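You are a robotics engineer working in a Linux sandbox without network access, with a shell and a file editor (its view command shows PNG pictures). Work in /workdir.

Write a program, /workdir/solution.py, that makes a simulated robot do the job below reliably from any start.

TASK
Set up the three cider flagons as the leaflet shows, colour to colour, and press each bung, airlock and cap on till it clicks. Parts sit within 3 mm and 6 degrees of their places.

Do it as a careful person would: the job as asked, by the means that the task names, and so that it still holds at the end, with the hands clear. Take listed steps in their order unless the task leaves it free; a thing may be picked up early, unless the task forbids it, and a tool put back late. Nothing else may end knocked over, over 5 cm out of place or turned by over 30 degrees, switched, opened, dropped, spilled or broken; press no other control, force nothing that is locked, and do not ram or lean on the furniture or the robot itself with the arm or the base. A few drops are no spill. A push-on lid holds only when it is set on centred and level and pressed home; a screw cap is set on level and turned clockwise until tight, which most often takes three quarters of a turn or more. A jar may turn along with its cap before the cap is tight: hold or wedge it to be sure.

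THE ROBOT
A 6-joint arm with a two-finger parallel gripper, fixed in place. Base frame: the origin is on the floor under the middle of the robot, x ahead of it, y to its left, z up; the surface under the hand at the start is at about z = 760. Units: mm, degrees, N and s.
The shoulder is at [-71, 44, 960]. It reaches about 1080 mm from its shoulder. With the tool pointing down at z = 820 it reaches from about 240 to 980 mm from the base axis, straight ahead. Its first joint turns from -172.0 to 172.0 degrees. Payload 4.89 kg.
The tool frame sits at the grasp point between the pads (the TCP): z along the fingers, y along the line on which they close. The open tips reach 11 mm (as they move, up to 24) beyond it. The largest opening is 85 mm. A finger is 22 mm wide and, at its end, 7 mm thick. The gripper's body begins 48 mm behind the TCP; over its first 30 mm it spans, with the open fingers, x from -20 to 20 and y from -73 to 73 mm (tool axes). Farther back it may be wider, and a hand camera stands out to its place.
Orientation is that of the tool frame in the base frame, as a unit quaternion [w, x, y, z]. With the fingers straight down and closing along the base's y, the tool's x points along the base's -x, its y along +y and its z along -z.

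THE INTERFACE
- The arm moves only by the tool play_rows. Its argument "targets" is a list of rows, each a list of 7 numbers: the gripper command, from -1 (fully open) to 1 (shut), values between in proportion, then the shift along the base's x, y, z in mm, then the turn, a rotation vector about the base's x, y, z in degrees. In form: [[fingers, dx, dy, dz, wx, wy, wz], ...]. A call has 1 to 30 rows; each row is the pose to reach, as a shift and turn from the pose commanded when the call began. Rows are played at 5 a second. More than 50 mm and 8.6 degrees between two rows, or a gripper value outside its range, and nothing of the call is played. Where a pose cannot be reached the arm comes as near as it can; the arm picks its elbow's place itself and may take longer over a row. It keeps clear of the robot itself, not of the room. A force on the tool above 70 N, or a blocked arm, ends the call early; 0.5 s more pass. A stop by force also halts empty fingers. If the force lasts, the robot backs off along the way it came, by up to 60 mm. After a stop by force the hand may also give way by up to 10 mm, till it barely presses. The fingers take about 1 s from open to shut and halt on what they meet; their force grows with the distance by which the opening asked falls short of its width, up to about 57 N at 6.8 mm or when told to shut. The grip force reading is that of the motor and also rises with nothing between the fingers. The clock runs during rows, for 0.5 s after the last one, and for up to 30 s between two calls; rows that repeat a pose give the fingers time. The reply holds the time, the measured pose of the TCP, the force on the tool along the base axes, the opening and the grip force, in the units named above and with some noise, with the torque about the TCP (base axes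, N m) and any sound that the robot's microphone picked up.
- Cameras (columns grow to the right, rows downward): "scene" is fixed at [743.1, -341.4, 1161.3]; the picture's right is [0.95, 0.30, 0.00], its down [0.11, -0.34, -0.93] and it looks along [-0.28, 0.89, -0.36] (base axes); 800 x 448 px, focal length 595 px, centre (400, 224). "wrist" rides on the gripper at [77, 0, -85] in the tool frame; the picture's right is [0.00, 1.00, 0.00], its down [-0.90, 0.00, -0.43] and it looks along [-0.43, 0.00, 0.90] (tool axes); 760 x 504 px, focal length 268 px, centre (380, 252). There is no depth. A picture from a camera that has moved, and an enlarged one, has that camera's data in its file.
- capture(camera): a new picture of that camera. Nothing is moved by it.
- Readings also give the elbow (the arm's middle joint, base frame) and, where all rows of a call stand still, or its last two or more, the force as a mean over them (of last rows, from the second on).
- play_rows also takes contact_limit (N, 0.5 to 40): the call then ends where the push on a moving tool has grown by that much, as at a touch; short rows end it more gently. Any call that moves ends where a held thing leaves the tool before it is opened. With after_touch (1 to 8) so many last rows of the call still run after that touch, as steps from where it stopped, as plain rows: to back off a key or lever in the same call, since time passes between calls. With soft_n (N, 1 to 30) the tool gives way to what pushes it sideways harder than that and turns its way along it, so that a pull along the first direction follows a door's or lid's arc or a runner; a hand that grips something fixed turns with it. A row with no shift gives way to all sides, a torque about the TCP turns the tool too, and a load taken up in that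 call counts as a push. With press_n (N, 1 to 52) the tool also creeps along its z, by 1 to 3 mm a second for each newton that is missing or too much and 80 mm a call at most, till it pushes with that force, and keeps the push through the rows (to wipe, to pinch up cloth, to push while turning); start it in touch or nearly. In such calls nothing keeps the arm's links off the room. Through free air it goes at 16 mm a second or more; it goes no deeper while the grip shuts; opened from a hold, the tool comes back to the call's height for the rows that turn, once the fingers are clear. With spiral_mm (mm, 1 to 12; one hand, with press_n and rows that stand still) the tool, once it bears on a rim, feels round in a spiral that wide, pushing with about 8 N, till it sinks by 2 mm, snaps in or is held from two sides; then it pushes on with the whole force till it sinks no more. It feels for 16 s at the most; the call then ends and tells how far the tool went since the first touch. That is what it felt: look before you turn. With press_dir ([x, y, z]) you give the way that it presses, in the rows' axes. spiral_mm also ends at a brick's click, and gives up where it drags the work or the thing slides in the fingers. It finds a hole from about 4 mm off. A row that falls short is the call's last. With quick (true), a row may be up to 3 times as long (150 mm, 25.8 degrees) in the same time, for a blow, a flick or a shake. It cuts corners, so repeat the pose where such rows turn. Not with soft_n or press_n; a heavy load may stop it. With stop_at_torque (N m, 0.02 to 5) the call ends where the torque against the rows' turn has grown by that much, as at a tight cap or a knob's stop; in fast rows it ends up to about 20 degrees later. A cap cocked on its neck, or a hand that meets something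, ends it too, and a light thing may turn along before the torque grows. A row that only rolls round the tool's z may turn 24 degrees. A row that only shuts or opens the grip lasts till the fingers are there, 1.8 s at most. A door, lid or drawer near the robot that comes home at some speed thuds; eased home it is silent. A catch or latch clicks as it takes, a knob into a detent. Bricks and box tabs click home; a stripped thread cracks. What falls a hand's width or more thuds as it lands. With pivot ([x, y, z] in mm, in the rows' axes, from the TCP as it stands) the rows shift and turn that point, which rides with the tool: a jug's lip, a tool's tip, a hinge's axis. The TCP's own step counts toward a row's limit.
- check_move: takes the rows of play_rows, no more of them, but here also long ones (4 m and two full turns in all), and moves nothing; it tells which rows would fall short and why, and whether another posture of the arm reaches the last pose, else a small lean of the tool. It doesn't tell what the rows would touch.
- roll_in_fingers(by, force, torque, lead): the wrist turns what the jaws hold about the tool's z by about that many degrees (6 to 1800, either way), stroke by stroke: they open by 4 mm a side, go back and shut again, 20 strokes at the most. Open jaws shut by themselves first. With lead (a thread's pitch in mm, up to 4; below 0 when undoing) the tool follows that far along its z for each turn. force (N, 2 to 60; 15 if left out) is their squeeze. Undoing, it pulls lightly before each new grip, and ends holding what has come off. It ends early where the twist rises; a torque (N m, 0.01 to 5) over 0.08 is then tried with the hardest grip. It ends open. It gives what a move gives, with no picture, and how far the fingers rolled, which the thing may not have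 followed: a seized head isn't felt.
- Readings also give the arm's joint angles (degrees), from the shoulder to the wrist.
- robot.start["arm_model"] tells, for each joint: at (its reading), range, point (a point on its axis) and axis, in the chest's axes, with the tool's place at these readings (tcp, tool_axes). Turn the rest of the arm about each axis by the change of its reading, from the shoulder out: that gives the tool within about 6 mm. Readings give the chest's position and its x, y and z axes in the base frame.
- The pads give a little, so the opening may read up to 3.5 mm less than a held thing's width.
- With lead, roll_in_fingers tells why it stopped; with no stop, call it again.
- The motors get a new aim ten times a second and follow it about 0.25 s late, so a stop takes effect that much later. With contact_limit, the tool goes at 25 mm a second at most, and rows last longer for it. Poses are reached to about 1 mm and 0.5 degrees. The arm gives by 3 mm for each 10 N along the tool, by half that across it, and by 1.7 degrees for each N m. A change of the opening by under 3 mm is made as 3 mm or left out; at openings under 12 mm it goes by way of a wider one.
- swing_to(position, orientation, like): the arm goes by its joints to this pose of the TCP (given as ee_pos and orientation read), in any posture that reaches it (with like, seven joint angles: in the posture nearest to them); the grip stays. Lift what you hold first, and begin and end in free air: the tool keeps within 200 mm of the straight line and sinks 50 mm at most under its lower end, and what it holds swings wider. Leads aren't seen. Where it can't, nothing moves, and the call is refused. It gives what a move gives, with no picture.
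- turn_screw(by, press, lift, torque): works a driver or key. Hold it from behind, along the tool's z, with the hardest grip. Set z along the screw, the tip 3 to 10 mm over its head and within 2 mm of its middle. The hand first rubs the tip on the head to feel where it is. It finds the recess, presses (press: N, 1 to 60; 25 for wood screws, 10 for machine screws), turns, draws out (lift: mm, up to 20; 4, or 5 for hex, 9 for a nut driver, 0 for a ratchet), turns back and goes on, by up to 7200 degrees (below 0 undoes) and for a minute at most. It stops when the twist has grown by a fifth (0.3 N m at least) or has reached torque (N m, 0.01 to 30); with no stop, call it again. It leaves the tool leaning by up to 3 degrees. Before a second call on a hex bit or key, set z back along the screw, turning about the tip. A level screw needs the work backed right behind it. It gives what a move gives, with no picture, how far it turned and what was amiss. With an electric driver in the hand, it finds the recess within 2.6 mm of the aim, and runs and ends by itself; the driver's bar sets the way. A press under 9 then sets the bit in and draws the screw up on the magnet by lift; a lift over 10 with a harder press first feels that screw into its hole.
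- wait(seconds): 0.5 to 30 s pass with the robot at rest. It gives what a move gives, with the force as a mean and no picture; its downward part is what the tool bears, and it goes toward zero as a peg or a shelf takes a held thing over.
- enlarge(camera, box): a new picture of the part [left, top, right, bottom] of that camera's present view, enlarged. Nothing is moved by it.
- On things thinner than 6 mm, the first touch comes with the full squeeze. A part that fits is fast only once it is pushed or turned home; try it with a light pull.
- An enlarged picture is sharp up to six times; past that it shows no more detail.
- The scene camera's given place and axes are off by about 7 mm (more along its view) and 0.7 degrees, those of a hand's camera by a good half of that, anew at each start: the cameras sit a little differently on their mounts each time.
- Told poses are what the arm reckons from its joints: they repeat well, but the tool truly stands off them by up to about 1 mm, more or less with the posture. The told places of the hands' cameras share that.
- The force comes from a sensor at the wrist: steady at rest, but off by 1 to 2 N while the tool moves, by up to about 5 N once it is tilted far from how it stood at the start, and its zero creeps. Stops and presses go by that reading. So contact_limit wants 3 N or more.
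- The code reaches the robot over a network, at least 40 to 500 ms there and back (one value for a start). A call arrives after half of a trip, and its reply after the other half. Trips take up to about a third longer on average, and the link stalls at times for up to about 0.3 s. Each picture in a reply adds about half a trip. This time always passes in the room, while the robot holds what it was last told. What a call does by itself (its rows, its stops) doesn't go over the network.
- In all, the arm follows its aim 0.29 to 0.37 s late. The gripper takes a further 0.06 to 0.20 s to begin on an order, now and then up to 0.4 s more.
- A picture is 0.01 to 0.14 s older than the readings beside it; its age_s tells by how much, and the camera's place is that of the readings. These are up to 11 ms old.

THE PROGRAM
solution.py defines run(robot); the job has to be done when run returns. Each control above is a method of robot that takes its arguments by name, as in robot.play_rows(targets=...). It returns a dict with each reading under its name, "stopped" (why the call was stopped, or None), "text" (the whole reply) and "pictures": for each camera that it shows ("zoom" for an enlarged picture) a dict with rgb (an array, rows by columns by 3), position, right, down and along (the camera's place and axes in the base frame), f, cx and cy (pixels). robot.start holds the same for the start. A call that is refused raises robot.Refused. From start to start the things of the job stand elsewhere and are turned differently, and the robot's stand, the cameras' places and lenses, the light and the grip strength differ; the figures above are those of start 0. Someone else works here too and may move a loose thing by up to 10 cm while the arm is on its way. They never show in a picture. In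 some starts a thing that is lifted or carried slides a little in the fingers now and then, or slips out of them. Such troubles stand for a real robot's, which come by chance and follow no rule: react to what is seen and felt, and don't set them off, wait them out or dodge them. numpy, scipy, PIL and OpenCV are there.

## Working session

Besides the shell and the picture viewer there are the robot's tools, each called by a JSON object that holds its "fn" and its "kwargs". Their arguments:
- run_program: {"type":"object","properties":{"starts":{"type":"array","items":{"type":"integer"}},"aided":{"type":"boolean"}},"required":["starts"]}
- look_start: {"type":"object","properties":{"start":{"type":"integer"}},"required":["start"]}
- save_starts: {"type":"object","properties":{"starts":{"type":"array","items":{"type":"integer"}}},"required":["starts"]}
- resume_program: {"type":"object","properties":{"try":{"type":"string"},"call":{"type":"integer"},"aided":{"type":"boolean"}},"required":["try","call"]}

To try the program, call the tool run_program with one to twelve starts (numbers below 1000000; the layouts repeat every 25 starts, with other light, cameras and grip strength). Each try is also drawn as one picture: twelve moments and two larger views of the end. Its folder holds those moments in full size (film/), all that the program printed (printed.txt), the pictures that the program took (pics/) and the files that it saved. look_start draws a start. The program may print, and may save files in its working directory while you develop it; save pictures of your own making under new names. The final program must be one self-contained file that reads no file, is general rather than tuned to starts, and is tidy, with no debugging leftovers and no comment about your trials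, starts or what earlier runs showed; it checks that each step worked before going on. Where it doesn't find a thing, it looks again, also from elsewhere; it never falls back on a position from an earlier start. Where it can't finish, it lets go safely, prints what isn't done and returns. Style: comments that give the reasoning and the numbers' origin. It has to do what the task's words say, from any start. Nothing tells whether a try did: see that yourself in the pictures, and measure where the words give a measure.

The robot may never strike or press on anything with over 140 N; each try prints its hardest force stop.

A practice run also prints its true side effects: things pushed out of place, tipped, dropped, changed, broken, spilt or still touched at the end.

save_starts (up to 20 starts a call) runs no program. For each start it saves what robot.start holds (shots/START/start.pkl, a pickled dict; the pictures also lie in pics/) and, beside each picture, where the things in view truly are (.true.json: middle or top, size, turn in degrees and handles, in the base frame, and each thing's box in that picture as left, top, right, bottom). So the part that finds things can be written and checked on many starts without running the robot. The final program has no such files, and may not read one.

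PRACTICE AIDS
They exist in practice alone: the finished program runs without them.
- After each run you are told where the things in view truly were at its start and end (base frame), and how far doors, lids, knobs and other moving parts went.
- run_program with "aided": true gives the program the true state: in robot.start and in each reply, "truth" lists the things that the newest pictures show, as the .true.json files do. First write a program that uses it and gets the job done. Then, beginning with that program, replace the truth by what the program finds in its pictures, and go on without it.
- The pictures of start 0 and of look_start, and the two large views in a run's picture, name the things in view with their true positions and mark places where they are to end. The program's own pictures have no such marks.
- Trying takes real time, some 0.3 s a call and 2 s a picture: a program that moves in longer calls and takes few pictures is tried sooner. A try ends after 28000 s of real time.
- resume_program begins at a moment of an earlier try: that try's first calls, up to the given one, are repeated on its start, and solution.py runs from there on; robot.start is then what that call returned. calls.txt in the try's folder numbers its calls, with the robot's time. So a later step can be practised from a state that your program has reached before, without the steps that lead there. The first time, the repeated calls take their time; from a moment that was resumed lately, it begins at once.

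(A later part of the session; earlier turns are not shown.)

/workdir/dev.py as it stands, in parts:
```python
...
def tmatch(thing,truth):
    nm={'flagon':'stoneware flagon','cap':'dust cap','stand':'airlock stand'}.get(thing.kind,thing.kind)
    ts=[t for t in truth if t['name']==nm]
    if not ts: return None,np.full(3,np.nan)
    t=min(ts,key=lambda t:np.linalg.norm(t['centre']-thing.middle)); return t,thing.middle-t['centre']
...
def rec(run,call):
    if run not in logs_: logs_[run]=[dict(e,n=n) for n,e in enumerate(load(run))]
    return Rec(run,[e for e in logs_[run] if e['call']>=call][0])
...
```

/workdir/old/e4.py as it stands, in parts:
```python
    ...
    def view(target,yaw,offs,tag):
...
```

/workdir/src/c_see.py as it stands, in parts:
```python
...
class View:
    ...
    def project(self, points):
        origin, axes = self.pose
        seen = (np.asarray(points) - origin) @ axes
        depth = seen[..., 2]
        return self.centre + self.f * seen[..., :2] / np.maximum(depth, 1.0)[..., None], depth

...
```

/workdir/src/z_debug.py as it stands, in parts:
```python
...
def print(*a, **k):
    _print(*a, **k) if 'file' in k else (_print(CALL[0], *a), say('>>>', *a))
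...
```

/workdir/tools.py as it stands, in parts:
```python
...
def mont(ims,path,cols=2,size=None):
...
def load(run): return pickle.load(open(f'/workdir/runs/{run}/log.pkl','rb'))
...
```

```bash
cd /workdir; for r in 012 013 014; do echo $r; cut -c1-110 runs/${r}_start3/printed.txt | head -48; done
```

```text
012
start z 917.5 cmd 917.5 [731.7, 484.4] F [1.77, 0.58, 1.75] gap 30.5 19.0  []
Traceback (most recent call last):
  File "solution.py", line 54, in run
    x.go(hold=2); sh('start'); tr()
                               ~~^^
  File "solution.py", line 53, in tr
    p=x.zoom('scene',[730,484,890],60); print([(t['centre'],t['tilt']) for t in p['truth'] if t['name']=='bung
  File "solution.py", line 41, in zoom
    c=s.r.start['pictures']['scene'] if cam=='scene' else None
      ~~~~~~~~~~~~~~~~~~~~~^^^^^^^^^
KeyError: 'scene'
013
start z 917.5 cmd 917.5 [731.7, 484.4] F [1.76, 0.54, 1.78] gap 30.5 19.0  []
[([731.0, 484.0, 892.0], 4)]
[([729.0, 486.0, 889.0], 34)]
above z 930.9 cmd 931.5 [731.4, 484.3] F [-0.74, -0.09, 0.02] gap 0.0 40.4  []
press z 930.5 cmd 929.5 [731.4, 484.3] F [-1.1, -0.4, 3.42] gap 0.0 39.6  []
press z 930.3 cmd 927.5 [731.6, 484.4] F [-1.71, -0.79, 7.02] gap 0.0 39.6  []
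press z 925.2 cmd 925.5 [731.3, 484.1] F [-1.44, -0.58, 5.69] gap 0.0 40.1  []
press z 923.6 cmd 923.5 [731.5, 484.2] F [-1.01, 0.39, 1.41] gap 0.0 40.0  []
press z 923.2 cmd 921.5 [732.0, 484.0] F [-0.41, -0.2, 4.68] gap 0.0 40.3  []
[([730.0, 484.0, 887.0], 2)]
press z 923.2 cmd 919.5 [732.0, 484.0] F [0.51, -1.58, 7.11] gap 0.0 40.3  []
press z 923.0 cmd 917.5 [732.1, 483.6] F [0.37, -1.95, 10.53] gap 0.0 40.1  []
press z 922.7 cmd 915.5 [732.1, 483.6] F [0.05, -2.33, 13.86] gap 0.0 40.7  []
press z 922.4 cmd 913.5 [731.8, 483.6] F [-0.33, -2.56, 17.3] gap 0.0 39.6  []
press z 922.2 cmd 911.5 [731.8, 483.5] F [-0.54, -2.65, 19.34] gap 0.0 39.4  []
[([730.0, 484.0, 886.0], 0)]
press z 921.9 cmd 909.5 [731.8, 483.5] F [-0.85, -2.87, 22.75] gap 0.0 40.3  []
press z 921.7 cmd 907.5 [731.7, 483.4] F [-1.23, -3.06, 26.32] gap 0.0 40.3  []
press z 921.3 cmd 905.5 [731.7, 483.4] F [-1.61, -3.28, 29.77] gap 0.0 40.3  []
press z 921.2 cmd 903.5 [731.7, 483.4] F [-1.88, -3.38, 31.79] gap 0.0 39.9  []
press z 920.9 cmd 901.5 [731.7, 483.5] F [-2.35, -3.62, 35.07] gap 0.0 40.3  []
[([730.0, 484.0, 885.0], 0)]
press z 917.0 cmd 899.5 [731.8, 483.4] F [-2.73, -2.86, 33.1] gap 0.0 39.5  ['heard: snap']
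[([730.0, 484.0, 881.0], 0)]
up z 949.2 cmd 949.5 [730.9, 484.7] F [-0.24, 0.54, -0.08] gap 0.0 40.2  []
[([730.0, 484.0, 881.0], 0)]
014
spiral z 904.9 cmd 904.9 F [-0.15, 0.96, 6.98] gap 28.3 10.8 stopped in row 4: it sank and bears again, or is 
[26.3, 51.5, 0.0, 49.6, 99.8, 89.0, -154.0]
elbow: [355.0, 154.1, 1225.0]
joints allow a turn about the tool's z of: [320.0, -20.0]
the tool went since the first touch: [-5.5, -0.5, -12.6]
chest position: [-0.2, 0.0, 960.0]
chest axes: [[1.0, 0.0, 0.0], [0.0, 1.0, 0.0], [0.0, 0.0, 1.0]]
stopped in row 4: it sank and bears again, or is held from two sides; the commanded pose is now the measured o
bung [727.0, 483.0, 887.0] 23
bung [727.0, 483.0, 887.0] 23
press z 917.0 cmd 898.9 F [-7.1, -2.7, 33.2] gap 0.0 39.4  ['heard: snap']
bung [747.0, 296.0, 753.0] 0
ask 33 z 778.6 cmd 778.5 F [-0.34, 0.31, -0.17] gap 33.1 0.0  []
   later z 778.6 cmd 778.5 F [-0.36, 0.34, -0.16] gap 33.1 0.1  []
ask 30 z 778.6 cmd 778.5 F [-0.34, 0.3, -0.16] gap 30.5 0.7  []
   later z 778.6 cmd 778.5 F [-0.37, 0.36, -0.18] gap 30.5 1.0  []
ask 27 z 778.9 cmd 778.5 F [-0.27, 0.38, 0.27] gap 28.1 6.5  []
   later z 778.9 cmd 778.5 F [-0.14, 0.45, 0.62] gap 28.1 6.1  []
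ask 24 z 779.0 cmd 778.5 F [-0.26, 0.34, 0.28] gap 26.4 11.0  []
   later z 779.0 cmd 778.5 F [-0.38, 0.31, 0.27] gap 26.4 11.0  []
ask 21 z 779.1 cmd 778.5 F [-0.77, 0.23, 1.98] gap 24.5 18.5  []
   later z 779.1 cmd 778.5 F [-0.85, 0.27, 2.5] gap 24.5 18.9  []
ask 18 z 779.3 cmd 778.5 F [-0.84, 0.21, 2.48] gap 22.8 26.1  []
   later z 779.3 cmd 778.5 F [-0.8, 0.29, 2.46] gap 22.8 26.4  []
bung [747.0, 296.0, 753.0] 0
lift z 798.5 cmd 798.5 F [-0.56, 0.58, -0.04] gap 22.8 26.0  []
bung [747.0, 296.0, 772.0] 0
bung [747.0, 296.0, 753.0] 0
ask 33 z 775.0 cmd 775.0 F [-0.84, 0.17, -0.23] gap 32.9 0.0  []
   later z 775.0 cmd 775.0 F [-0.84, 0.21, -0.21] gap 32.9 0.0  []
ask 30 z 775.0 cmd 775.0 F [-0.81, 0.21, -0.18] gap 30.5 1.3  []
   later z 775.0 cmd 775.0 F [-0.81, 0.26, -0.14] gap 30.5 1.5  []
ask 27 z 775.2 cmd 775.0 F [-0.87, 0.25, 0.25] gap 28.1 6.9  []
   later z 775.2 cmd 775.0 F [-0.88, 0.21, 0.46] gap 28.1 6.4  []
ask 24 z 775.3 cmd 775.0 F [-0.86, 0.2, 0.23] gap 26.4 11.0  []
   later z 775.3 cmd 775.0 F [-0.96, 0.15, 0.16] gap 26.4 11.0  []
ask 21 z 775.4 cmd 775.0 F [-0.97, 0.12, 0.14] gap 24.5 18.5  []
   later z 775.4 cmd 775.0 F [-0.97, 0.12, 0.18] gap 24.5 18.6  []
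ask 18 z 775.4 cmd 775.0 F [-1.33, 0.02, 1.89] gap 23.3 24.2  []
   later z 775.4 cmd 775.0 F [-1.35, 0.02, 2.27] gap 23.3 24.4  []
bung [747.0, 296.0, 753.0] 0
lift z 795.2 cmd 795.0 F [-0.38, 0.76, -0.46] gap 23.3 23.6  []
bung [747.0, 296.0, 773.0] 0
```

```bash
cd /workdir; cat > old/xh.py <<'E'
import numpy as np
np.set_printoptions(precision=1,suppress=True,linewidth=200)
class X:
    def __init__(s,robot,gap,z0,xy):
        s.r=robot; s.gap=gap; s.z0=z0; s.xy=xy; s.out=open('x.txt','w'); s.last=robot.start; s.aim=np.array(robot.start['ee_pos'],float); s.heard=[]
    def mv(s,d,n=1,rest=2,tag=None,**k):
        g=float(np.clip(1-2*s.gap/85,-1,1))
        rows=[[g,*(np.array(d,float)*(i+1)/n),0,0,0] for i in range(n)]; rows+=[rows[-1]]*rest
        r=s.last=s.r.play_rows(targets=rows,**k); s.aim=np.array(r['ee_pos']) if r['stopped'] else s.aim+d
        h=[l for l in r['text'].splitlines() if l.startswith('heard')]; s.heard+=h
        if tag or h: s.p(tag,'xy',np.array(r['ee_pos'][:2]),'h %.1f'%s.h,'F',np.array(r.get('mean force') or r['force']),'gap %.1f/%.0f'%(r['finger_gap'],r['gripper_force']),*h,(r['stopped'] or '')[:40])
        return r
    def p(s,*a): print(*a,file=s.out,flush=True)
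    @property
    def h(s): return s.last['ee_pos'][2]-s.z0
    @property
    def F(s): return (s.last.get('mean force') or s.last['force'])[2]
    def to(s,h,step=5,xy=None,**k):
        d=np.array([0,0,s.z0+h-s.aim[2]]);
        if xy is not None: d[:2]=np.array(xy)-s.aim[:2]
        return s.mv(d,min(26,int(np.linalg.norm(d)/step)+1),**k)
    def grip(s,gap,tag='grip'): s.gap=gap; s.mv([0,0,0],1,4,tag)
    def truth(s):
        t=s.r.capture(camera='wrist').get('truth',[])
        s.p('    ',[(x['name'][:5],x['centre'],x['tilt']) for x in t if x['name'] in('bung','stoneware flagon','airlock','dust cap') and np.hypot(x['centre'][0]-s.xy[0],x['centre'][1]-s.xy[1])<15])
    def press(s,htop,limit=50):
        s.heard=[]; s.to(htop+25); s.grip(0,None); s.to(htop+14,xy=s.xy); s.to(htop-6,2,contact_limit=4.,tag='touch')
        while s.F<limit and not s.heard: s.mv([0,0,-3],2,1,'press')
        s.to(htop+25); s.truth()
E
(cat old/xh.py; cat <<'E'
def run(robot):
    x=X(robot,0,906.6,(576.6,638.9))
    for lift in (7.5,3.0):
        x.to(35); x.grip(49); x.to(0,xy=x.xy); x.truth(); x.grip(19)
        for h in (1.5,3,4.5,6,7.5):
            if h<=lift: x.to(h,tag='pull')
        x.truth()
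        x.grip(49); x.truth()
        x.press(10.3)
E
) > solution.py
```

```text
(no output)
```

{"fn": "resume_program", "kwargs": {"try": "015_start3", "call": 222, "aided": true}}

```text
start 3: the program ran to its end; ended at 579 s after 55 calls; force stops 0; side effects: none; picture: runs/018_start3/film.png
truly, at the start (base frame, mm): stoneware flagon middle [502.0, 720.0, 807.0], turned -4.0 degrees; stoneware flagon middle [594.0, 844.0, 807.0], turned -130.0 degrees; stoneware flagon middle [324.0, 557.0, 807.0], turned -1.0 degrees; bung middle [745.0, 295.0, 753.0], turned -57.0 degrees; airlock middle [592.0, 376.0, 756.0], turned -177.0 degrees; dust cap middle [689.0, 340.0, 746.0], turned -11.0 degrees; bung middle [400.0, 473.0, 753.0], turned -47.0 degrees; airlock middle [451.0, 489.0, 756.0], turned -151.0 degrees; dust cap middle [894.0, 309.0, 746.0], turned -173.0 degrees; bung middle [782.0, 552.0, 753.0], turned 7.0 degrees; airlock middle [613.0, 417.0, 756.0], turned -142.0 degrees; dust cap middle [680.0, 206.0, 746.0], turned -178.0 degrees; apple middle [105.0, 630.0, 792.0], turned 130.0 degrees; apple middle [169.0, 694.0, 791.0], turned -145.0 degrees; quince middle [258.0, 774.0, 801.0], turned 44.0 degrees
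truly, at the end (base frame, mm): stoneware flagon middle [577.0, 638.0, 813.0], turned -48.0 degrees; stoneware flagon middle [652.0, 561.0, 813.0], turned -44.0 degrees; stoneware flagon middle [728.0, 485.0, 813.0], turned -45.0 degrees; bung middle [577.0, 639.0, 881.0], turned -157.0 degrees; airlock middle [592.0, 376.0, 756.0], turned -177.0 degrees; dust cap middle [689.0, 340.0, 746.0], turned -11.0 degrees; bung middle [400.0, 473.0, 753.0], turned -47.0 degrees; airlock middle [451.0, 489.0, 756.0], turned -151.0 degrees; dust cap middle [894.0, 309.0, 746.0], turned -173.0 degrees; airlock middle [613.0, 417.0, 756.0], turned -142.0 degrees; dust cap middle [680.0, 206.0, 746.0], turned -178.0 degrees; cider flagons leaflet middle [923.0, 632.0, 873.0], turned -42.0 degrees; quince middle [258.0, 774.0, 801.0], turned 44.0 degrees; airlock stand middle [815.0, 413.0, 755.0], turned -45.0 degrees; tumbler middle [466.0, 1018.0, 808.0], turned -45.0 degrees; apple middle [169.0, 694.0, 791.0], turned -145.0 degrees
```

```bash
cd /workdir; cat runs/018_start3/x.txt
```

```text
grip xy [577.3 638.6] h 34.8 F [-0.5  0.1 -1.2] gap 49.2/0 
     [('stone', [577.0, 638.0, 813.0], 0), ('bung', [577.0, 639.0, 881.0], 0)]
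grip xy [576.4 638.6] h 0.1 F [-0.3  0.9 -0.5] gap 28.3/41 
pull xy [576.2 638.7] h 1.6 F [ 0.   0.8 -0.8] gap 28.3/41 
pull xy [576.4 638.8] h 3.1 F [ 0.   0.9 -0.6] gap 28.3/41 
pull xy [576.6 638.9] h 4.5 F [ 0.1  0.7 -0.6] gap 28.3/42 
pull xy [576.3 638.7] h 6.0 F [ 0.3  0.6 -0.6] gap 28.3/41 
pull xy [576.3 638.8] h 7.5 F [-0.3  0.5 -0.7] gap 28.3/41 
     [('stone', [577.0, 638.0, 813.0], 0), ('bung', [577.0, 638.0, 888.0], 0)]
grip xy [576.3 638.8] h 7.5 F [-0.4  0.5 -0.6] gap 48.7/0 
     [('stone', [577.0, 638.0, 813.0], 0), ('bung', [577.0, 638.0, 881.0], 0)]
touch xy [576.8 638.6] h 10.3 F [-0.4  0.1 -0.3] gap 0.0/40 stopped in row 11: the force on the tool
press xy [576.7 638.6] h 10.3 F [-1.  -0.2  4.5] gap 0.0/39 
press xy [576.7 638.6] h 10.3 F [-1.8 -1.4  9.9] gap 0.0/40 
press xy [576.8 638.5] h 10.3 F [-2.7 -2.1 15.1] gap 0.0/40 
press xy [576.8 638.5] h 10.3 F [-3.6 -2.6 20.2] gap 0.0/40 
press xy [576.8 638.5] h 10.3 F [-4.1 -3.2 25.7] gap 0.0/40 
press xy [576.8 638.5] h 10.3 F [-5.1 -4.  31.1] gap 0.0/40 
press xy [576.8 638.5] h 10.3 F [-5.7 -4.7 36.3] gap 0.0/40 
press xy [576.8 638.5] h 10.3 F [-6.3 -5.1 41.8] gap 0.0/40 
press xy [576.8 638.5] h 10.3 F [-6.8 -6.  46.9] gap 0.0/40 
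press xy [576.8 638.5] h 10.3 F [-7.8 -6.6 52.1] gap 0.0/40 
     [('stone', [577.0, 638.0, 813.0], 0), ('bung', [577.0, 638.0, 881.0], 0)]
grip xy [576.5 638.9] h 34.9 F [ 0.3  0.5 -1.1] gap 49.2/0 
     [('stone', [577.0, 638.0, 813.0], 0), ('bung', [577.0, 638.0, 881.0], 0)]
grip xy [576.6 638.8] h 0.4 F [-0.6  0.  -1. ] gap 28.8/43 
pull xy [576.4 639. ] h 1.1 F [-0.5  0.1 -0.9] gap 28.8/43 
pull xy [576.3 639. ] h 2.7 F [-0.2  0.5 -0.7] gap 28.8/43 
     [('stone', [577.0, 638.0, 813.0], 0), ('bung', [577.0, 638.0, 883.0], 0)]
grip xy [576.3 639. ] h 2.7 F [-0.2  0.5 -0.6] gap 48.7/0 
     [('stone', [577.0, 638.0, 813.0], 0), ('bung', [577.0, 638.0, 881.0], 0)]
touch xy [576.3 639.2] h 10.4 F [-0.2  0.4  0. ] gap 0.0/40 stopped in row 11: the force on the tool
press xy [576.3 639.2] h 10.4 F [-1.  -0.4  5. ] gap 0.0/40 
press xy [576.2 639.2] h 10.3 F [-1.8 -0.9  9.9] gap 0.0/40 
press xy [576.2 639.2] h 10.3 F [-2.7 -1.5 15.2] gap 0.0/40 
press xy [576.2 639.2] h 10.3 F [-3.4 -2.2 20.5] gap 0.0/40 
press xy [576.2 639.2] h 10.3 F [-4.  -2.9 25.7] gap 0.0/40 
press xy [576.2 639.2] h 10.3 F [-4.7 -3.6 31.1] gap 0.0/40 
press xy [576.2 639.2] h 10.3 F [-5.6 -4.2 36.3] gap 0.0/40 
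press xy [576.2 639.2] h 10.3 F [-6.1 -5.1 41.9] gap 0.0/40 
press xy [576.2 639.2] h 10.3 F [-6.8 -5.8 47.2] gap 0.0/40 
press xy [576.2 639.2] h 10.3 F [-7.5 -6.1 52.5] gap 0.0/40 
     [('stone', [577.0, 638.0, 813.0], 0), ('bung', [577.0, 639.0, 881.0], 0)]
```

```bash
cd /workdir; (cat old/xh.py; cat <<'E'
def run(robot):
    x=X(robot,0,906.6,(576.6,638.9))
    x.to(35); x.grip(49); x.to(0,xy=x.xy); x.grip(19); x.to(7.6,tag='lift')
    x.p(x.last['joint angles'] if 'joint angles' in x.last else x.last['text'])
    def yaws():
        t=robot.capture(camera='wrist').get('truth',[])
        return [(q['name'][:5],q['centre'],q['yaw']) for q in t if q['name'] in('bung','stoneware flagon') and np.hypot(q['centre'][0]-x.xy[0],q['centre'][1]-x.xy[1])<15]
    g=1-2*19/85
    for i in range(20):
        x.to(2.5,step=1.5); h,F=x.h,x.F
        x.to(7.6); x.p(i,'h %.1f F %.1f'%(h,F),'back %.1f'%x.h,yaws(),x.heard); 
        x.last=robot.play_rows(targets=[[g,0,0,0,0,0,6],[g,0,0,0,0,0,12],[g,0,0,0,0,0,12]])
        x.heard+=[l for l in x.last['text'].splitlines() if l.startswith('heard')]
        if x.last['stopped']: x.p(x.last['stopped']); break
E
) > solution.py
```

```text
(no output)
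```

{"fn": "resume_program", "kwargs": {"try": "015_start3", "call": 222, "aided": true}}

```text
start 3: the program ran to its end; ended at 598 s after 85 calls; force stops 0; side effects: cider red bung is still touched; picture: runs/019_start3/film.png
truly, at the start (base frame, mm): stoneware flagon middle [502.0, 720.0, 807.0], turned -4.0 degrees; stoneware flagon middle [594.0, 844.0, 807.0], turned -130.0 degrees; stoneware flagon middle [324.0, 557.0, 807.0], turned -1.0 degrees; bung middle [745.0, 295.0, 753.0], turned -57.0 degrees; airlock middle [592.0, 376.0, 756.0], turned -177.0 degrees; dust cap middle [689.0, 340.0, 746.0], turned -11.0 degrees; bung middle [400.0, 473.0, 753.0], turned -47.0 degrees; airlock middle [451.0, 489.0, 756.0], turned -151.0 degrees; dust cap middle [894.0, 309.0, 746.0], turned -173.0 degrees; bung middle [782.0, 552.0, 753.0], turned 7.0 degrees; airlock middle [613.0, 417.0, 756.0], turned -142.0 degrees; dust cap middle [680.0, 206.0, 746.0], turned -178.0 degrees; apple middle [105.0, 630.0, 792.0], turned 130.0 degrees; apple middle [169.0, 694.0, 791.0], turned -145.0 degrees; quince middle [258.0, 774.0, 801.0], turned 44.0 degrees
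truly, at the end (base frame, mm): stoneware flagon middle [571.0, 644.0, 818.0], turned -39.0 degrees; stoneware flagon middle [652.0, 561.0, 813.0], turned -44.0 degrees; stoneware flagon middle [728.0, 485.0, 813.0], turned -45.0 degrees; bung middle [565.0, 651.0, 892.0], turned -118.0 degrees; airlock middle [592.0, 376.0, 756.0], turned -177.0 degrees; dust cap middle [689.0, 340.0, 746.0], turned -11.0 degrees; bung middle [400.0, 473.0, 753.0], turned -47.0 degrees; airlock middle [451.0, 489.0, 756.0], turned -151.0 degrees; dust cap middle [894.0, 309.0, 746.0], turned -173.0 degrees; bung middle [782.0, 552.0, 753.0], turned 7.0 degrees; airlock middle [613.0, 417.0, 756.0], turned -142.0 degrees; dust cap middle [680.0, 206.0, 746.0], turned -178.0 degrees; quince middle [258.0, 774.0, 801.0], turned 44.0 degrees; cider flagons leaflet middle [923.0, 632.0, 873.0], turned -42.0 degrees; airlock stand middle [815.0, 413.0, 755.0], turned -45.0 degrees; tumbler middle [466.0, 1018.0, 808.0], turned -45.0 degrees
```

```bash
cd /workdir; cat runs/019_start3/x.txt
```

```text
grip xy [577.3 638.6] h 34.8 F [-0.5  0.1 -1.2] gap 49.2/0 
grip xy [576.4 638.6] h 0.2 F [-0.3  1.1 -0.3] gap 28.8/42 
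lift xy [576.4 638.8] h 7.5 F [-0.7 -0.1 -1.2] gap 28.8/42 
[41.6, 50.1, 0.0, 51.1, 101.2, 89.9, -138.4]
0 h 2.5 F -0.6 back 7.1 [('stone', [577.0, 638.0, 813.0], -48.0), ('bung', [577.0, 638.0, 888.0], -157.0)] []
1 h 6.6 F 6.7 back 6.6 [('stone', [577.0, 639.0, 813.0], -49.0), ('bung', [577.0, 639.0, 888.0], -145.0)] []
2 h 6.6 F 7.1 back 6.6 [('stone', [577.0, 639.0, 813.0], -49.0), ('bung', [577.0, 639.0, 888.0], -133.0)] []
3 h 6.9 F 5.9 back 6.9 [('stone', [577.0, 639.0, 813.0], -42.0), ('bung', [577.0, 639.0, 888.0], -121.0)] []
4 h 6.9 F 6.3 back 6.9 [('stone', [576.0, 639.0, 813.0], -40.0), ('bung', [576.0, 639.0, 888.0], -120.0)] []
5 h 6.8 F 6.3 back 7.1 [('stone', [576.0, 639.0, 814.0], -41.0), ('bung', [575.0, 639.0, 888.0], -120.0)] []
6 h 7.0 F 8.2 back 7.2 [('stone', [575.0, 639.0, 814.0], -41.0), ('bung', [575.0, 640.0, 888.0], -120.0)] []
7 h 7.1 F 8.0 back 7.3 [('stone', [575.0, 640.0, 814.0], -41.0), ('bung', [575.0, 641.0, 888.0], -120.0)] []
8 h 7.5 F 7.8 back 7.6 [('stone', [575.0, 640.0, 815.0], -41.0), ('bung', [574.0, 641.0, 889.0], -120.0)] []
9 h 8.1 F 8.4 back 8.1 [('stone', [575.0, 640.0, 815.0], -40.0), ('bung', [573.0, 642.0, 889.0], -120.0)] []
10 h 8.2 F 9.9 back 8.3 [('stone', [574.0, 640.0, 815.0], -40.0), ('bung', [573.0, 643.0, 889.0], -120.0)] []
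11 h 8.6 F 9.9 back 8.7 [('stone', [574.0, 641.0, 815.0], -40.0), ('bung', [572.0, 644.0, 890.0], -119.0)] []
12 h 9.0 F 10.0 back 9.1 [('stone', [574.0, 641.0, 816.0], -40.0), ('bung', [571.0, 645.0, 890.0], -119.0)] []
13 h 9.0 F 10.9 back 9.3 [('stone', [573.0, 642.0, 816.0], -40.0), ('bung', [571.0, 646.0, 890.0], -119.0)] []
14 h 9.7 F 11.4 back 9.7 [('stone', [573.0, 642.0, 816.0], -40.0), ('bung', [570.0, 646.0, 890.0], -119.0)] []
15 h 9.7 F 11.3 back 9.8 [('stone', [573.0, 643.0, 817.0], -40.0), ('bung', [569.0, 647.0, 891.0], -119.0)] []
16 h 9.9 F 11.3 back 10.0 [('stone', [572.0, 643.0, 817.0], -40.0), ('bung', [568.0, 648.0, 891.0], -119.0)] []
17 h 9.8 F 12.9 back 10.0 [('stone', [572.0, 643.0, 817.0], -40.0), ('bung', [567.0, 649.0, 891.0], -119.0)] []
18 h 10.5 F 13.1 back 10.5 [('stone', [572.0, 644.0, 817.0], -40.0), ('bung', [567.0, 649.0, 891.0], -119.0)] []
19 h 10.6 F 12.7 back 10.6 [('stone', [571.0, 644.0, 818.0], -40.0)] []
```

```bash
cd /workdir; (cat old/xh.py; cat <<'E'
def run(robot):
    x=X(robot,0,906.6,(576.6,638.9))
    x.to(35); x.grip(40,None); x.to(0,xy=x.xy)
    def yaws():
        t=robot.capture(camera='wrist').get('truth',[])
        return {q['name'][:4]:(q['centre'],q['yaw'],q['tilt']) for q in t if q['name'] in('bung','stoneware flagon') and np.hypot(q['centre'][0]-x.xy[0],q['centre'][1]-x.xy[1])<15}
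    g=1-2*19/85; z=0
    for i in range(19):
        x.to(z,xy=x.xy); x.grip(19,None); x.to(8.0)
        x.last=robot.play_rows(targets=[[g,0,0,0,0,0,-7],[g,0,0,0,0,0,-14],[g,0,0,0,0,0,-14]])
        x.heard+=[l for l in x.last['text'].splitlines() if l.startswith('heard')]
        x.grip(40,None); y=yaws(); x.p(i,y,'rel',(y['bung'][1]-y['ston'][1]+180)%360-180 if len(y)==2 else None,x.heard)
        z=y['bung'][0][2]-881 if 'bung' in y else 0
E
) > solution.py
```

```text
(no output)
```

{"fn": "resume_program", "kwargs": {"try": "015_start3", "call": 222, "aided": true}}

```text
start 3: the program ran to its end; ended at 681 s after 117 calls; force stops 0; side effects: none; picture: runs/020_start3/film.png
truly, at the start (base frame, mm): stoneware flagon middle [502.0, 720.0, 807.0], turned -4.0 degrees; stoneware flagon middle [594.0, 844.0, 807.0], turned -130.0 degrees; stoneware flagon middle [324.0, 557.0, 807.0], turned -1.0 degrees; bung middle [745.0, 295.0, 753.0], turned -57.0 degrees; airlock middle [592.0, 376.0, 756.0], turned -177.0 degrees; dust cap middle [689.0, 340.0, 746.0], turned -11.0 degrees; bung middle [400.0, 473.0, 753.0], turned -47.0 degrees; airlock middle [451.0, 489.0, 756.0], turned -151.0 degrees; dust cap middle [894.0, 309.0, 746.0], turned -173.0 degrees; bung middle [782.0, 552.0, 753.0], turned 7.0 degrees; airlock middle [613.0, 417.0, 756.0], turned -142.0 degrees; dust cap middle [680.0, 206.0, 746.0], turned -178.0 degrees; apple middle [105.0, 630.0, 792.0], turned 130.0 degrees; apple middle [169.0, 694.0, 791.0], turned -145.0 degrees; quince middle [258.0, 774.0, 801.0], turned 44.0 degrees
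truly, at the end (base frame, mm): stoneware flagon middle [576.0, 638.0, 813.0], turned -51.0 degrees; stoneware flagon middle [652.0, 561.0, 813.0], turned -44.0 degrees; stoneware flagon middle [728.0, 485.0, 813.0], turned -45.0 degrees; bung middle [576.0, 639.0, 891.0], turned -74.0 degrees; airlock middle [592.0, 376.0, 756.0], turned -177.0 degrees; dust cap middle [689.0, 340.0, 746.0], turned -11.0 degrees; bung middle [400.0, 473.0, 753.0], turned -47.0 degrees; airlock middle [451.0, 489.0, 756.0], turned -151.0 degrees; dust cap middle [894.0, 309.0, 746.0], turned -173.0 degrees; bung middle [782.0, 552.0, 753.0], turned 7.0 degrees; airlock middle [613.0, 417.0, 756.0], turned -142.0 degrees; dust cap middle [680.0, 206.0, 746.0], turned -178.0 degrees; cider flagons leaflet middle [923.0, 632.0, 873.0], turned -42.0 degrees; quince middle [258.0, 774.0, 801.0], turned 44.0 degrees; airlock stand middle [815.0, 413.0, 755.0], turned -45.0 degrees; tumbler middle [466.0, 1018.0, 808.0], turned -45.0 degrees
```

```bash
cd /workdir; cat runs/020_start3/x.txt
```

```text
0 {'ston': ([577.0, 638.0, 813.0], -48.0, 0), 'bung': ([577.0, 638.0, 881.0], -172.0, 0)} rel -124.0 []
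1 {'ston': ([577.0, 638.0, 813.0], -48.0, 0), 'bung': ([577.0, 638.0, 881.0], 176.0, 0)} rel -136.0 []
2 {'ston': ([577.0, 638.0, 813.0], -48.0, 0), 'bung': ([577.0, 638.0, 881.0], 158.0, 0)} rel -154.0 []
3 {'ston': ([577.0, 638.0, 813.0], -45.0, 0), 'bung': ([577.0, 638.0, 888.0], 144.0, 0)} rel -171.0 []
4 {'ston': ([577.0, 638.0, 813.0], -44.0, 0), 'bung': ([577.0, 638.0, 890.0], 133.0, 43)} rel 177.0 []
5 {'ston': ([577.0, 637.0, 813.0], -46.0, 0), 'bung': ([577.0, 637.0, 890.0], 120.0, 40)} rel 166.0 []
6 {'ston': ([576.0, 636.0, 813.0], -47.0, 0), 'bung': ([576.0, 636.0, 890.0], 110.0, 38)} rel 157.0 []
7 {'ston': ([576.0, 636.0, 813.0], -47.0, 0), 'bung': ([576.0, 635.0, 890.0], 96.0, 38)} rel 143.0 []
8 {'ston': ([576.0, 636.0, 813.0], -48.0, 0), 'bung': ([576.0, 635.0, 889.0], 84.0, 35)} rel 132.0 []
9 {'ston': ([576.0, 636.0, 813.0], -48.0, 0), 'bung': ([575.0, 637.0, 891.0], 65.0, 54)} rel 113.0 []
10 {'ston': ([575.0, 637.0, 813.0], -49.0, 0), 'bung': ([575.0, 637.0, 891.0], 53.0, 55)} rel 102.0 []
11 {'ston': ([575.0, 637.0, 813.0], -50.0, 0), 'bung': ([575.0, 637.0, 891.0], 36.0, 52)} rel 86.0 []
12 {'ston': ([575.0, 638.0, 813.0], -50.0, 0), 'bung': ([576.0, 639.0, 892.0], 7.0, 74)} rel 57.0 []
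13 {'ston': ([575.0, 638.0, 813.0], -50.0, 0), 'bung': ([576.0, 639.0, 892.0], -8.0, 73)} rel 42.0 []
14 {'ston': ([575.0, 638.0, 813.0], -50.0, 0), 'bung': ([576.0, 639.0, 891.0], -18.0, 62)} rel 32.0 []
15 {'ston': ([575.0, 638.0, 813.0], -50.0, 0), 'bung': ([575.0, 639.0, 891.0], -29.0, 55)} rel 21.0 []
16 {'ston': ([575.0, 638.0, 813.0], -50.0, 0), 'bung': ([575.0, 638.0, 891.0], -43.0, 55)} rel 7.0 []
17 {'ston': ([575.0, 638.0, 813.0], -51.0, 0), 'bung': ([576.0, 639.0, 891.0], -61.0, 60)} rel -10.0 []
18 {'ston': ([576.0, 638.0, 813.0], -51.0, 0), 'bung': ([576.0, 639.0, 891.0], -74.0, 57)} rel -23.0 []
```

```bash
cd /workdir; cat > t8.py <<'E'
from dev import *
ims=[]
for run,calls in (('015_start3',(162,165,176,180,188,233)),('015_start0',(193,196,205,252,255,265))):
    for c in calls:
        r=rec(run,c); 
        while not r.e['zoom']: r=rec(run,r.call+1)
        uv=r.view.project(r.about.middle)[0]; s=r.view.f/r.view.project(r.about.middle)[1]; h=int(26*s)
        im=cv2.getRectSubPix(r.view.rgb,(2*h,2*h),tuple(map(float,uv))); im=cv2.resize(im,(300,300),interpolation=cv2.INTER_CUBIC)
        t=tmatch(r.about,r.truth)[0]
        cv2.putText(im,'%d %s'%(r.call,t and t['yaw']),(5,20),0,.6,(255,255,255),1); ims.append(im)
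mont(ims,'v/a.png',4)
E
python t8.py; python - <<'E'
import json
t=json.load(open('/workdir/shots/0/pics/000_scene.true.json')) if __import__('os').path.exists('/workdir/shots/0/pics/000_scene.true.json') else None
import glob
f=sorted(glob.glob('/workdir/shots/0/**/*.true.json',recursive=True))[0]; t=json.load(open(f))
for x in (t if isinstance(t,list) else t['things']):
    if x['name'] in('bung','airlock','dust cap','stoneware flagon'): print(x)
E
```

```text
{'name': 'stoneware flagon', 'centre': [369.0, 611.0, 807.0], 'size': [84.0, 84.0, 135.0], 'yaw': -30.0, 'tilt': 0, 'foot_top_z': [740.0, 875.0], 'box': [344, 175, 391, 255]}
{'name': 'stoneware flagon', 'centre': [467.0, 716.0, 807.0], 'size': [84.0, 84.0, 135.0], 'yaw': -61.0, 'tilt': 0, 'foot_top_z': [740.0, 875.0], 'box': [413, 165, 457, 241]}
{'name': 'stoneware flagon', 'centre': [387.0, 336.0, 807.0], 'size': [84.0, 84.0, 135.0], 'yaw': 125.0, 'tilt': 0, 'foot_top_z': [740.0, 875.0], 'box': [278, 228, 341, 333]}
{'name': 'bung', 'centre': [563.0, 225.0, 753.0], 'size': [31.0, 31.0, 26.0], 'yaw': -35.0, 'tilt': 0, 'foot_top_z': [740.0, 766.0], 'box': [391, 360, 418, 391]}
{'name': 'airlock', 'centre': [482.0, 212.0, 756.0], 'size': [32.0, 32.0, 70.0], 'yaw': -30.0, 'tilt': 90, 'foot_top_z': [740.0, 772.0], 'box': [310, 345, 357, 385]}
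{'name': 'dust cap', 'centre': [496.0, 302.0, 746.0], 'size': [40.0, 40.0, 13.0], 'yaw': 50.0, 'tilt': 0, 'foot_top_z': [740.0, 753.0], 'box': [359, 328, 389, 352]}
{'name': 'bung', 'centre': [554.0, 659.0, 753.0], 'size': [31.0, 31.0, 26.0], 'yaw': -140.0, 'tilt': 0, 'foot_top_z': [740.0, 766.0], 'box': [463, 233, 480, 251]}
{'name': 'airlock', 'centre': [538.0, 443.0, 782.0], 'size': [32.0, 32.0, 70.0], 'yaw': -22.0, 'tilt': 0, 'foot_top_z': [747.0, 817.0], 'box': [422, 251, 443, 298]}
{'name': 'dust cap', 'centre': [643.0, 195.0, 746.0], 'size': [40.0, 40.0, 13.0], 'yaw': -136.0, 'tilt': 0, 'foot_top_z': [740.0, 753.0], 'box': [446, 395, 483, 428]}
{'name': 'bung', 'centre': [619.0, 617.0, 753.0], 'size': [31.0, 31.0, 26.0], 'yaw': -109.0, 'tilt': 0, 'foot_top_z': [740.0, 766.0], 'box': [495, 246, 513, 265]}
{'name': 'airlock', 'centre': [599.0, 583.0, 756.0], 'size': [32.0, 32.0, 70.0], 'yaw': 46.0, 'tilt': 90, 'foot_top_z': [737.0, 774.0], 'box': [469, 245, 502, 270]}
{'name': 'dust cap', 'centre': [413.0, 472.0, 746.0], 'size': [40.0, 40.0, 13.0], 'yaw': -5.0, 'tilt': 0, 'foot_top_z': [740.0, 753.0], 'box': [351, 270, 375, 287]}
```

View /workdir/v/a.png

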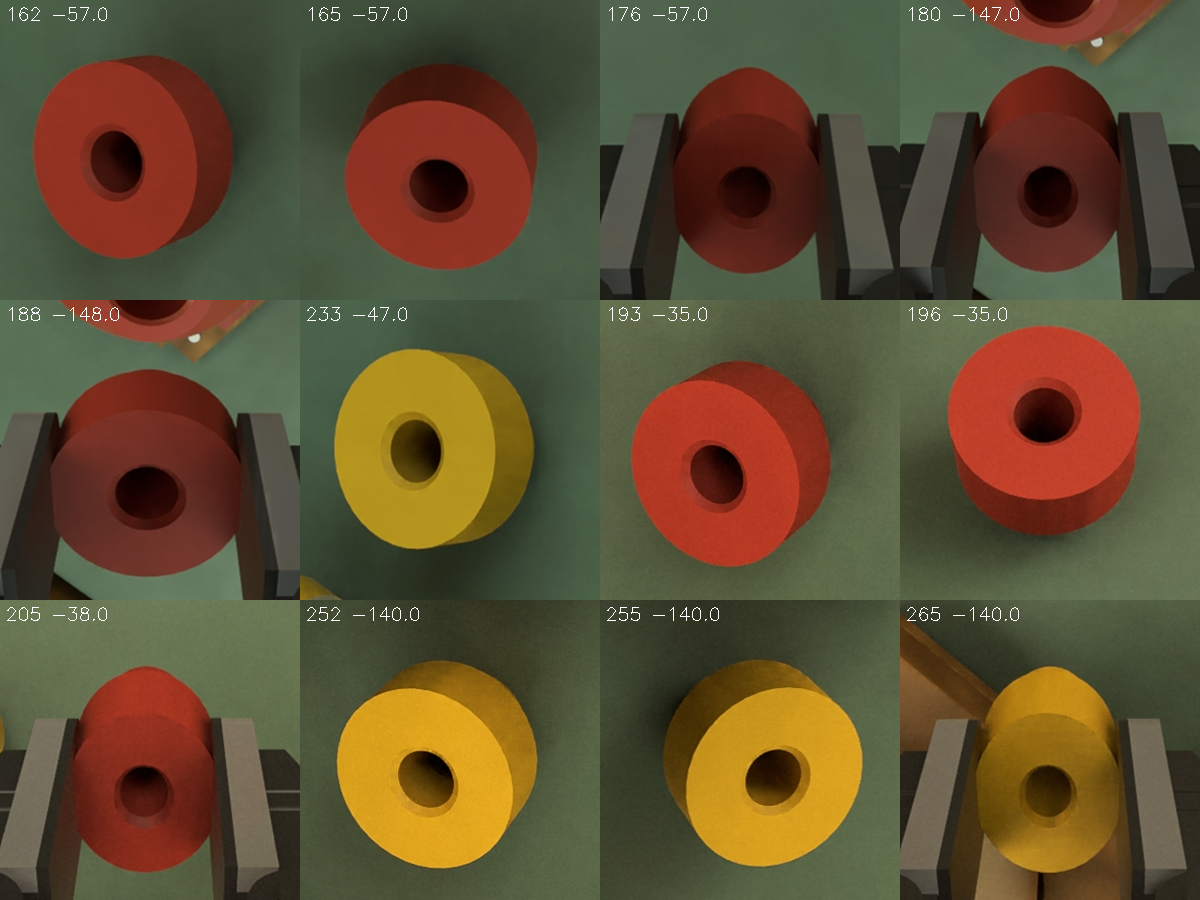

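```bash
cd /workdir; (cat old/xh.py; cat <<'E'
def run(robot):
    x=X(robot,0,906.6,(576.6,638.9))
    x.to(35); x.grip(40,None); x.to(0,xy=x.xy)
    def yaws():
        t=robot.capture(camera='wrist').get('truth',[])
        return {q['name'][:4]:(q['centre'],q['yaw'],q['tilt']) for q in t if q['name'] in('bung','stoneware flagon') and np.hypot(q['centre'][0]-x.xy[0],q['centre'][1]-x.xy[1])<15}
    g=1-2*28/85
    for i in range(27):
        x.heard=[]; x.grip(28,None)
        x.last=robot.play_rows(targets=[[g,0,0,0,0,0,-5],[g,0,0,0,0,0,-10],[g,0,0,0,0,0,-10]]); T=x.last['wrist_torque']
        x.heard+=['turn '+l for l in x.last['text'].splitlines() if l.startswith('heard')]
        x.grip(38,None); y=yaws(); x.p(i,y,'rel',(y['bung'][1]-y['ston'][1]+180)%360-180 if len(y)==2 else None,T,x.heard)
E
) > solution.py
```

```text
(no output)
```

{"fn": "resume_program", "kwargs": {"try": "015_start3", "call": 222, "aided": true}}

```text
start 3: the program ran to its end; ended at 657 s after 111 calls; force stops 0; side effects: none; picture: runs/021_start3/film.png
truly, at the start (base frame, mm): stoneware flagon middle [502.0, 720.0, 807.0], turned -4.0 degrees; stoneware flagon middle [594.0, 844.0, 807.0], turned -130.0 degrees; stoneware flagon middle [324.0, 557.0, 807.0], turned -1.0 degrees; bung middle [745.0, 295.0, 753.0], turned -57.0 degrees; airlock middle [592.0, 376.0, 756.0], turned -177.0 degrees; dust cap middle [689.0, 340.0, 746.0], turned -11.0 degrees; bung middle [400.0, 473.0, 753.0], turned -47.0 degrees; airlock middle [451.0, 489.0, 756.0], turned -151.0 degrees; dust cap middle [894.0, 309.0, 746.0], turned -173.0 degrees; bung middle [782.0, 552.0, 753.0], turned 7.0 degrees; airlock middle [613.0, 417.0, 756.0], turned -142.0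 degrees; dust cap middle [680.0, 206.0, 746.0], turned -178.0 degrees; apple middle [105.0, 630.0, 792.0], turned 130.0 degrees; apple middle [169.0, 694.0, 791.0], turned -145.0 degrees; quince middle [258.0, 774.0, 801.0], turned 44.0 degrees
truly, at the end (base frame, mm): stoneware flagon middle [576.0, 639.0, 813.0], turned 137.0 degrees; stoneware flagon middle [652.0, 561.0, 813.0], turned -44.0 degrees; stoneware flagon middle [728.0, 485.0, 813.0], turned -45.0 degrees; bung middle [576.0, 639.0, 881.0], turned -53.0 degrees; airlock middle [592.0, 376.0, 756.0], turned -177.0 degrees; dust cap middle [689.0, 340.0, 746.0], turned -11.0 degrees; bung middle [400.0, 473.0, 753.0], turned -47.0 degrees; airlock middle [451.0, 489.0, 756.0], turned -151.0 degrees; dust cap middle [894.0, 309.0, 746.0], turned -173.0 degrees; bung middle [782.0, 552.0, 753.0], turned 7.0 degrees; airlock middle [613.0, 417.0, 756.0], turned -142.0 degrees; dust cap middle [680.0, 206.0, 746.0], turned -178.0 degrees; cider flagons leaflet middle [923.0, 632.0, 873.0], turned -42.0 degrees; airlock stand middle [815.0, 413.0, 755.0], turned -45.0 degrees; quince middle [258.0, 774.0, 801.0], turned 44.0 degrees; tumbler middle [466.0, 1018.0, 808.0], turned -45.0 degrees
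```

```bash
cd /workdir; cat runs/021_start3/x.txt | sed 's/\.0//g'
```

```text
0 {'ston': ([577, 638, 813], -48, 0), 'bung': ([577, 638, 881], -167, 0)} rel -119 [-07, 04, 02] []
1 {'ston': ([577, 638, 813], -48, 0), 'bung': ([577, 638, 881], -178, 0)} rel -130 [-05, -08, 02] []
2 {'ston': ([577, 638, 813], -48, 0), 'bung': ([577, 638, 881], 173, 0)} rel -139 [-05, -05, 03] []
3 {'ston': ([577, 638, 813], -48, 0), 'bung': ([577, 638, 881], 162, 0)} rel -150 [-0.13, 05, 03] []
4 {'ston': ([577, 638, 813], -48, 0), 'bung': ([577, 638, 881], 153, 0)} rel -159 [-04, -01, 03] []
5 {'ston': ([577, 638, 813], -47, 0), 'bung': ([577, 638, 881], 140, 0)} rel -173 [-0.14, -0.1, 03] ['turn heard: snap']
6 {'ston': ([577, 638, 813], -47, 0), 'bung': ([577, 638, 881], 133, 0)} rel -180 [-0.16, 03, 09] []
7 {'ston': ([576, 638, 813], -54, 0), 'bung': ([576, 638, 881], 126, 0)} rel -180 [-09, 07, 0.12] []
8 {'ston': ([576, 638, 813], -57, 0), 'bung': ([576, 638, 881], 116, 0)} rel 173 [-0.1, -01, 08] []
9 {'ston': ([577, 638, 813], -67, 0), 'bung': ([577, 638, 881], 105, 0)} rel 172 [-0.1, -07, 09] []
10 {'ston': ([576, 638, 813], -78, 0), 'bung': ([576, 638, 881], 95, 0)} rel 173 [-04, 06, 06] []
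11 {'ston': ([576, 638, 813], -88, 0), 'bung': ([576, 638, 881], 84, 0)} rel 172 [-07, -0.19, 08] []
12 {'ston': ([577, 638, 813], -99, 0), 'bung': ([577, 638, 881], 73, 0)} rel 172 [-01, 0.1, 05] []
13 {'ston': ([577, 638, 813], -106, 0), 'bung': ([577, 638, 881], 66, 0)} rel 172 [-05, -06, 0.11] []
14 {'ston': ([576, 638, 813], -116, 0), 'bung': ([576, 638, 881], 56, 0)} rel 172 [-02, -0.1, 08] []
15 {'ston': ([576, 638, 813], -127, 0), 'bung': ([576, 638, 881], 46, 0)} rel 173 [-0.15, 01, 07] []
16 {'ston': ([576, 638, 813], -137, 0), 'bung': ([576, 638, 881], 35, 0)} rel 172 [01, -01, 0.1] []
17 {'ston': ([576, 638, 813], -148, 0), 'bung': ([576, 638, 881], 25, 0)} rel 173 [-0.19, -07, 08] []
18 {'ston': ([576, 638, 813], -158, 0), 'bung': ([576, 638, 881], 14, 0)} rel 172 [01, 01, 0.12] []
19 {'ston': ([576, 638, 813], -168, 0), 'bung': ([576, 638, 881], 4, 0)} rel 172 [-09, -0.11, 07] []
20 {'ston': ([576, 638, 813], -179, 0), 'bung': ([576, 638, 881], -6, 0)} rel 173 [08, -09, 0.12] []
21 {'ston': ([576, 639, 813], 171, 0), 'bung': ([576, 639, 881], -17, 0)} rel 172 [-06, -02, 06] []
22 {'ston': ([576, 639, 813], 164, 0), 'bung': ([576, 639, 881], -24, 0)} rel 172 [-0.12, 05, 09] []
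23 {'ston': ([576, 638, 813], 156, 0), 'bung': ([576, 638, 881], -32, 0)} rel 172 [-0.12, 0.1, 0.15] []
24 {'ston': ([575, 638, 813], 150, 0), 'bung': ([575, 638, 881], -38, 0)} rel 172 [-09, 02, 0.16] []
25 {'ston': ([576, 639, 813], 144, 0), 'bung': ([576, 639, 881], -46, 0)} rel 170 [-04, -01, 0.1] []
26 {'ston': ([576, 639, 813], 137, 0), 'bung': ([576, 639, 881], -53, 0)} rel 170 [-0.12, 0.13, 0.19] []
```

```bash
cd /workdir; (cat old/xh.py; cat <<'E'
def run(robot):
    x=X(robot,0,906.6,(576.6,638.9))
    x.to(35); x.grip(40,None)
    g=1-2*40/85
    for k in range(2): robot.play_rows(targets=[[g,0,0,0,0,0,-20*(i+1)] for i in range(5)]+[[g,0,0,0,0,0,-100]]*2)
    x.to(0,xy=x.xy)
    def yaws():
        t=robot.capture(camera='wrist').get('truth',[])
        return {q['name'][:4]:(q['centre'],q['yaw'],q['tilt']) for q in t if q['name'] in('bung','stoneware flagon') and np.hypot(q['centre'][0]-x.xy[0],q['centre'][1]-x.xy[1])<15}
    x.grip(28); x.to(0.8); g=1-2*28/85
    for r in (0.7,1.4,2.2):
        rows=[[g,r*np.cos(a),r*np.sin(a),0,0,0,0] for a in np.arange(20)*np.pi/10]+[[g,0,0,0,0,0,0]]*2
        o=robot.play_rows(targets=rows); x.p('wiggle',r,[l for l in o['text'].splitlines() if l.startswith('heard')],yaws())
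    n=0
    for i in range(36):
        x.heard=[]
        x.last=robot.play_rows(targets=[[g,0,0,0,0,0,5],[g,0,0,0,0,0,5]]); T=x.last['wrist_torque']
        x.heard+=['turn '+l for l in x.last['text'].splitlines() if l.startswith('heard')]
        y=yaws(); x.p(i,y,'rel',(y['bung'][1]-y['ston'][1]+180)%360-180 if len(y)==2 else None,T[2],x.heard)
        n+=bool(x.heard or n)
        if n>6: break
    x.grip(40); x.p(yaws())
E
) > solution.py
```

```text
(no output)
```

{"fn": "resume_program", "kwargs": {"try": "015_start3", "call": 222, "aided": true}}

```text
start 3: the program ran to its end; ended at 573 s after 87 calls; force stops 0; side effects: none; picture: runs/022_start3/film.png
truly, at the start (base frame, mm): stoneware flagon middle [502.0, 720.0, 807.0], turned -4.0 degrees; stoneware flagon middle [594.0, 844.0, 807.0], turned -130.0 degrees; stoneware flagon middle [324.0, 557.0, 807.0], turned -1.0 degrees; bung middle [745.0, 295.0, 753.0], turned -57.0 degrees; airlock middle [592.0, 376.0, 756.0], turned -177.0 degrees; dust cap middle [689.0, 340.0, 746.0], turned -11.0 degrees; bung middle [400.0, 473.0, 753.0], turned -47.0 degrees; airlock middle [451.0, 489.0, 756.0], turned -151.0 degrees; dust cap middle [894.0, 309.0, 746.0], turned -173.0 degrees; bung middle [782.0, 552.0, 753.0], turned 7.0 degrees; airlock middle [613.0, 417.0, 756.0], turned -142.0 degrees; dust cap middle [680.0, 206.0, 746.0], turned -178.0 degrees; apple middle [105.0, 630.0, 792.0], turned 130.0 degrees; apple middle [169.0, 694.0, 791.0], turned -145.0 degrees; quince middle [258.0, 774.0, 801.0], turned 44.0 degrees
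truly, at the end (base frame, mm): stoneware flagon middle [577.0, 637.0, 813.0], turned 106.0 degrees; stoneware flagon middle [652.0, 561.0, 813.0], turned -44.0 degrees; stoneware flagon middle [728.0, 485.0, 813.0], turned -45.0 degrees; bung middle [577.0, 637.0, 881.0], turned 27.0 degrees; airlock middle [592.0, 376.0, 756.0], turned -177.0 degrees; dust cap middle [689.0, 340.0, 746.0], turned -11.0 degrees; bung middle [400.0, 473.0, 753.0], turned -47.0 degrees; airlock middle [451.0, 489.0, 756.0], turned -151.0 degrees; dust cap middle [894.0, 309.0, 746.0], turned -173.0 degrees; airlock middle [613.0, 417.0, 756.0], turned -142.0 degrees; dust cap middle [680.0, 206.0, 746.0], turned -178.0 degrees; cider flagons leaflet middle [923.0, 632.0, 873.0], turned -42.0 degrees; quince middle [258.0, 774.0, 801.0], turned 44.0 degrees; airlock stand middle [815.0, 413.0, 755.0], turned -45.0 degrees; tumbler middle [466.0, 1018.0, 808.0], turned -45.0 degrees; apple middle [169.0, 694.0, 791.0], turned -145.0 degrees
```

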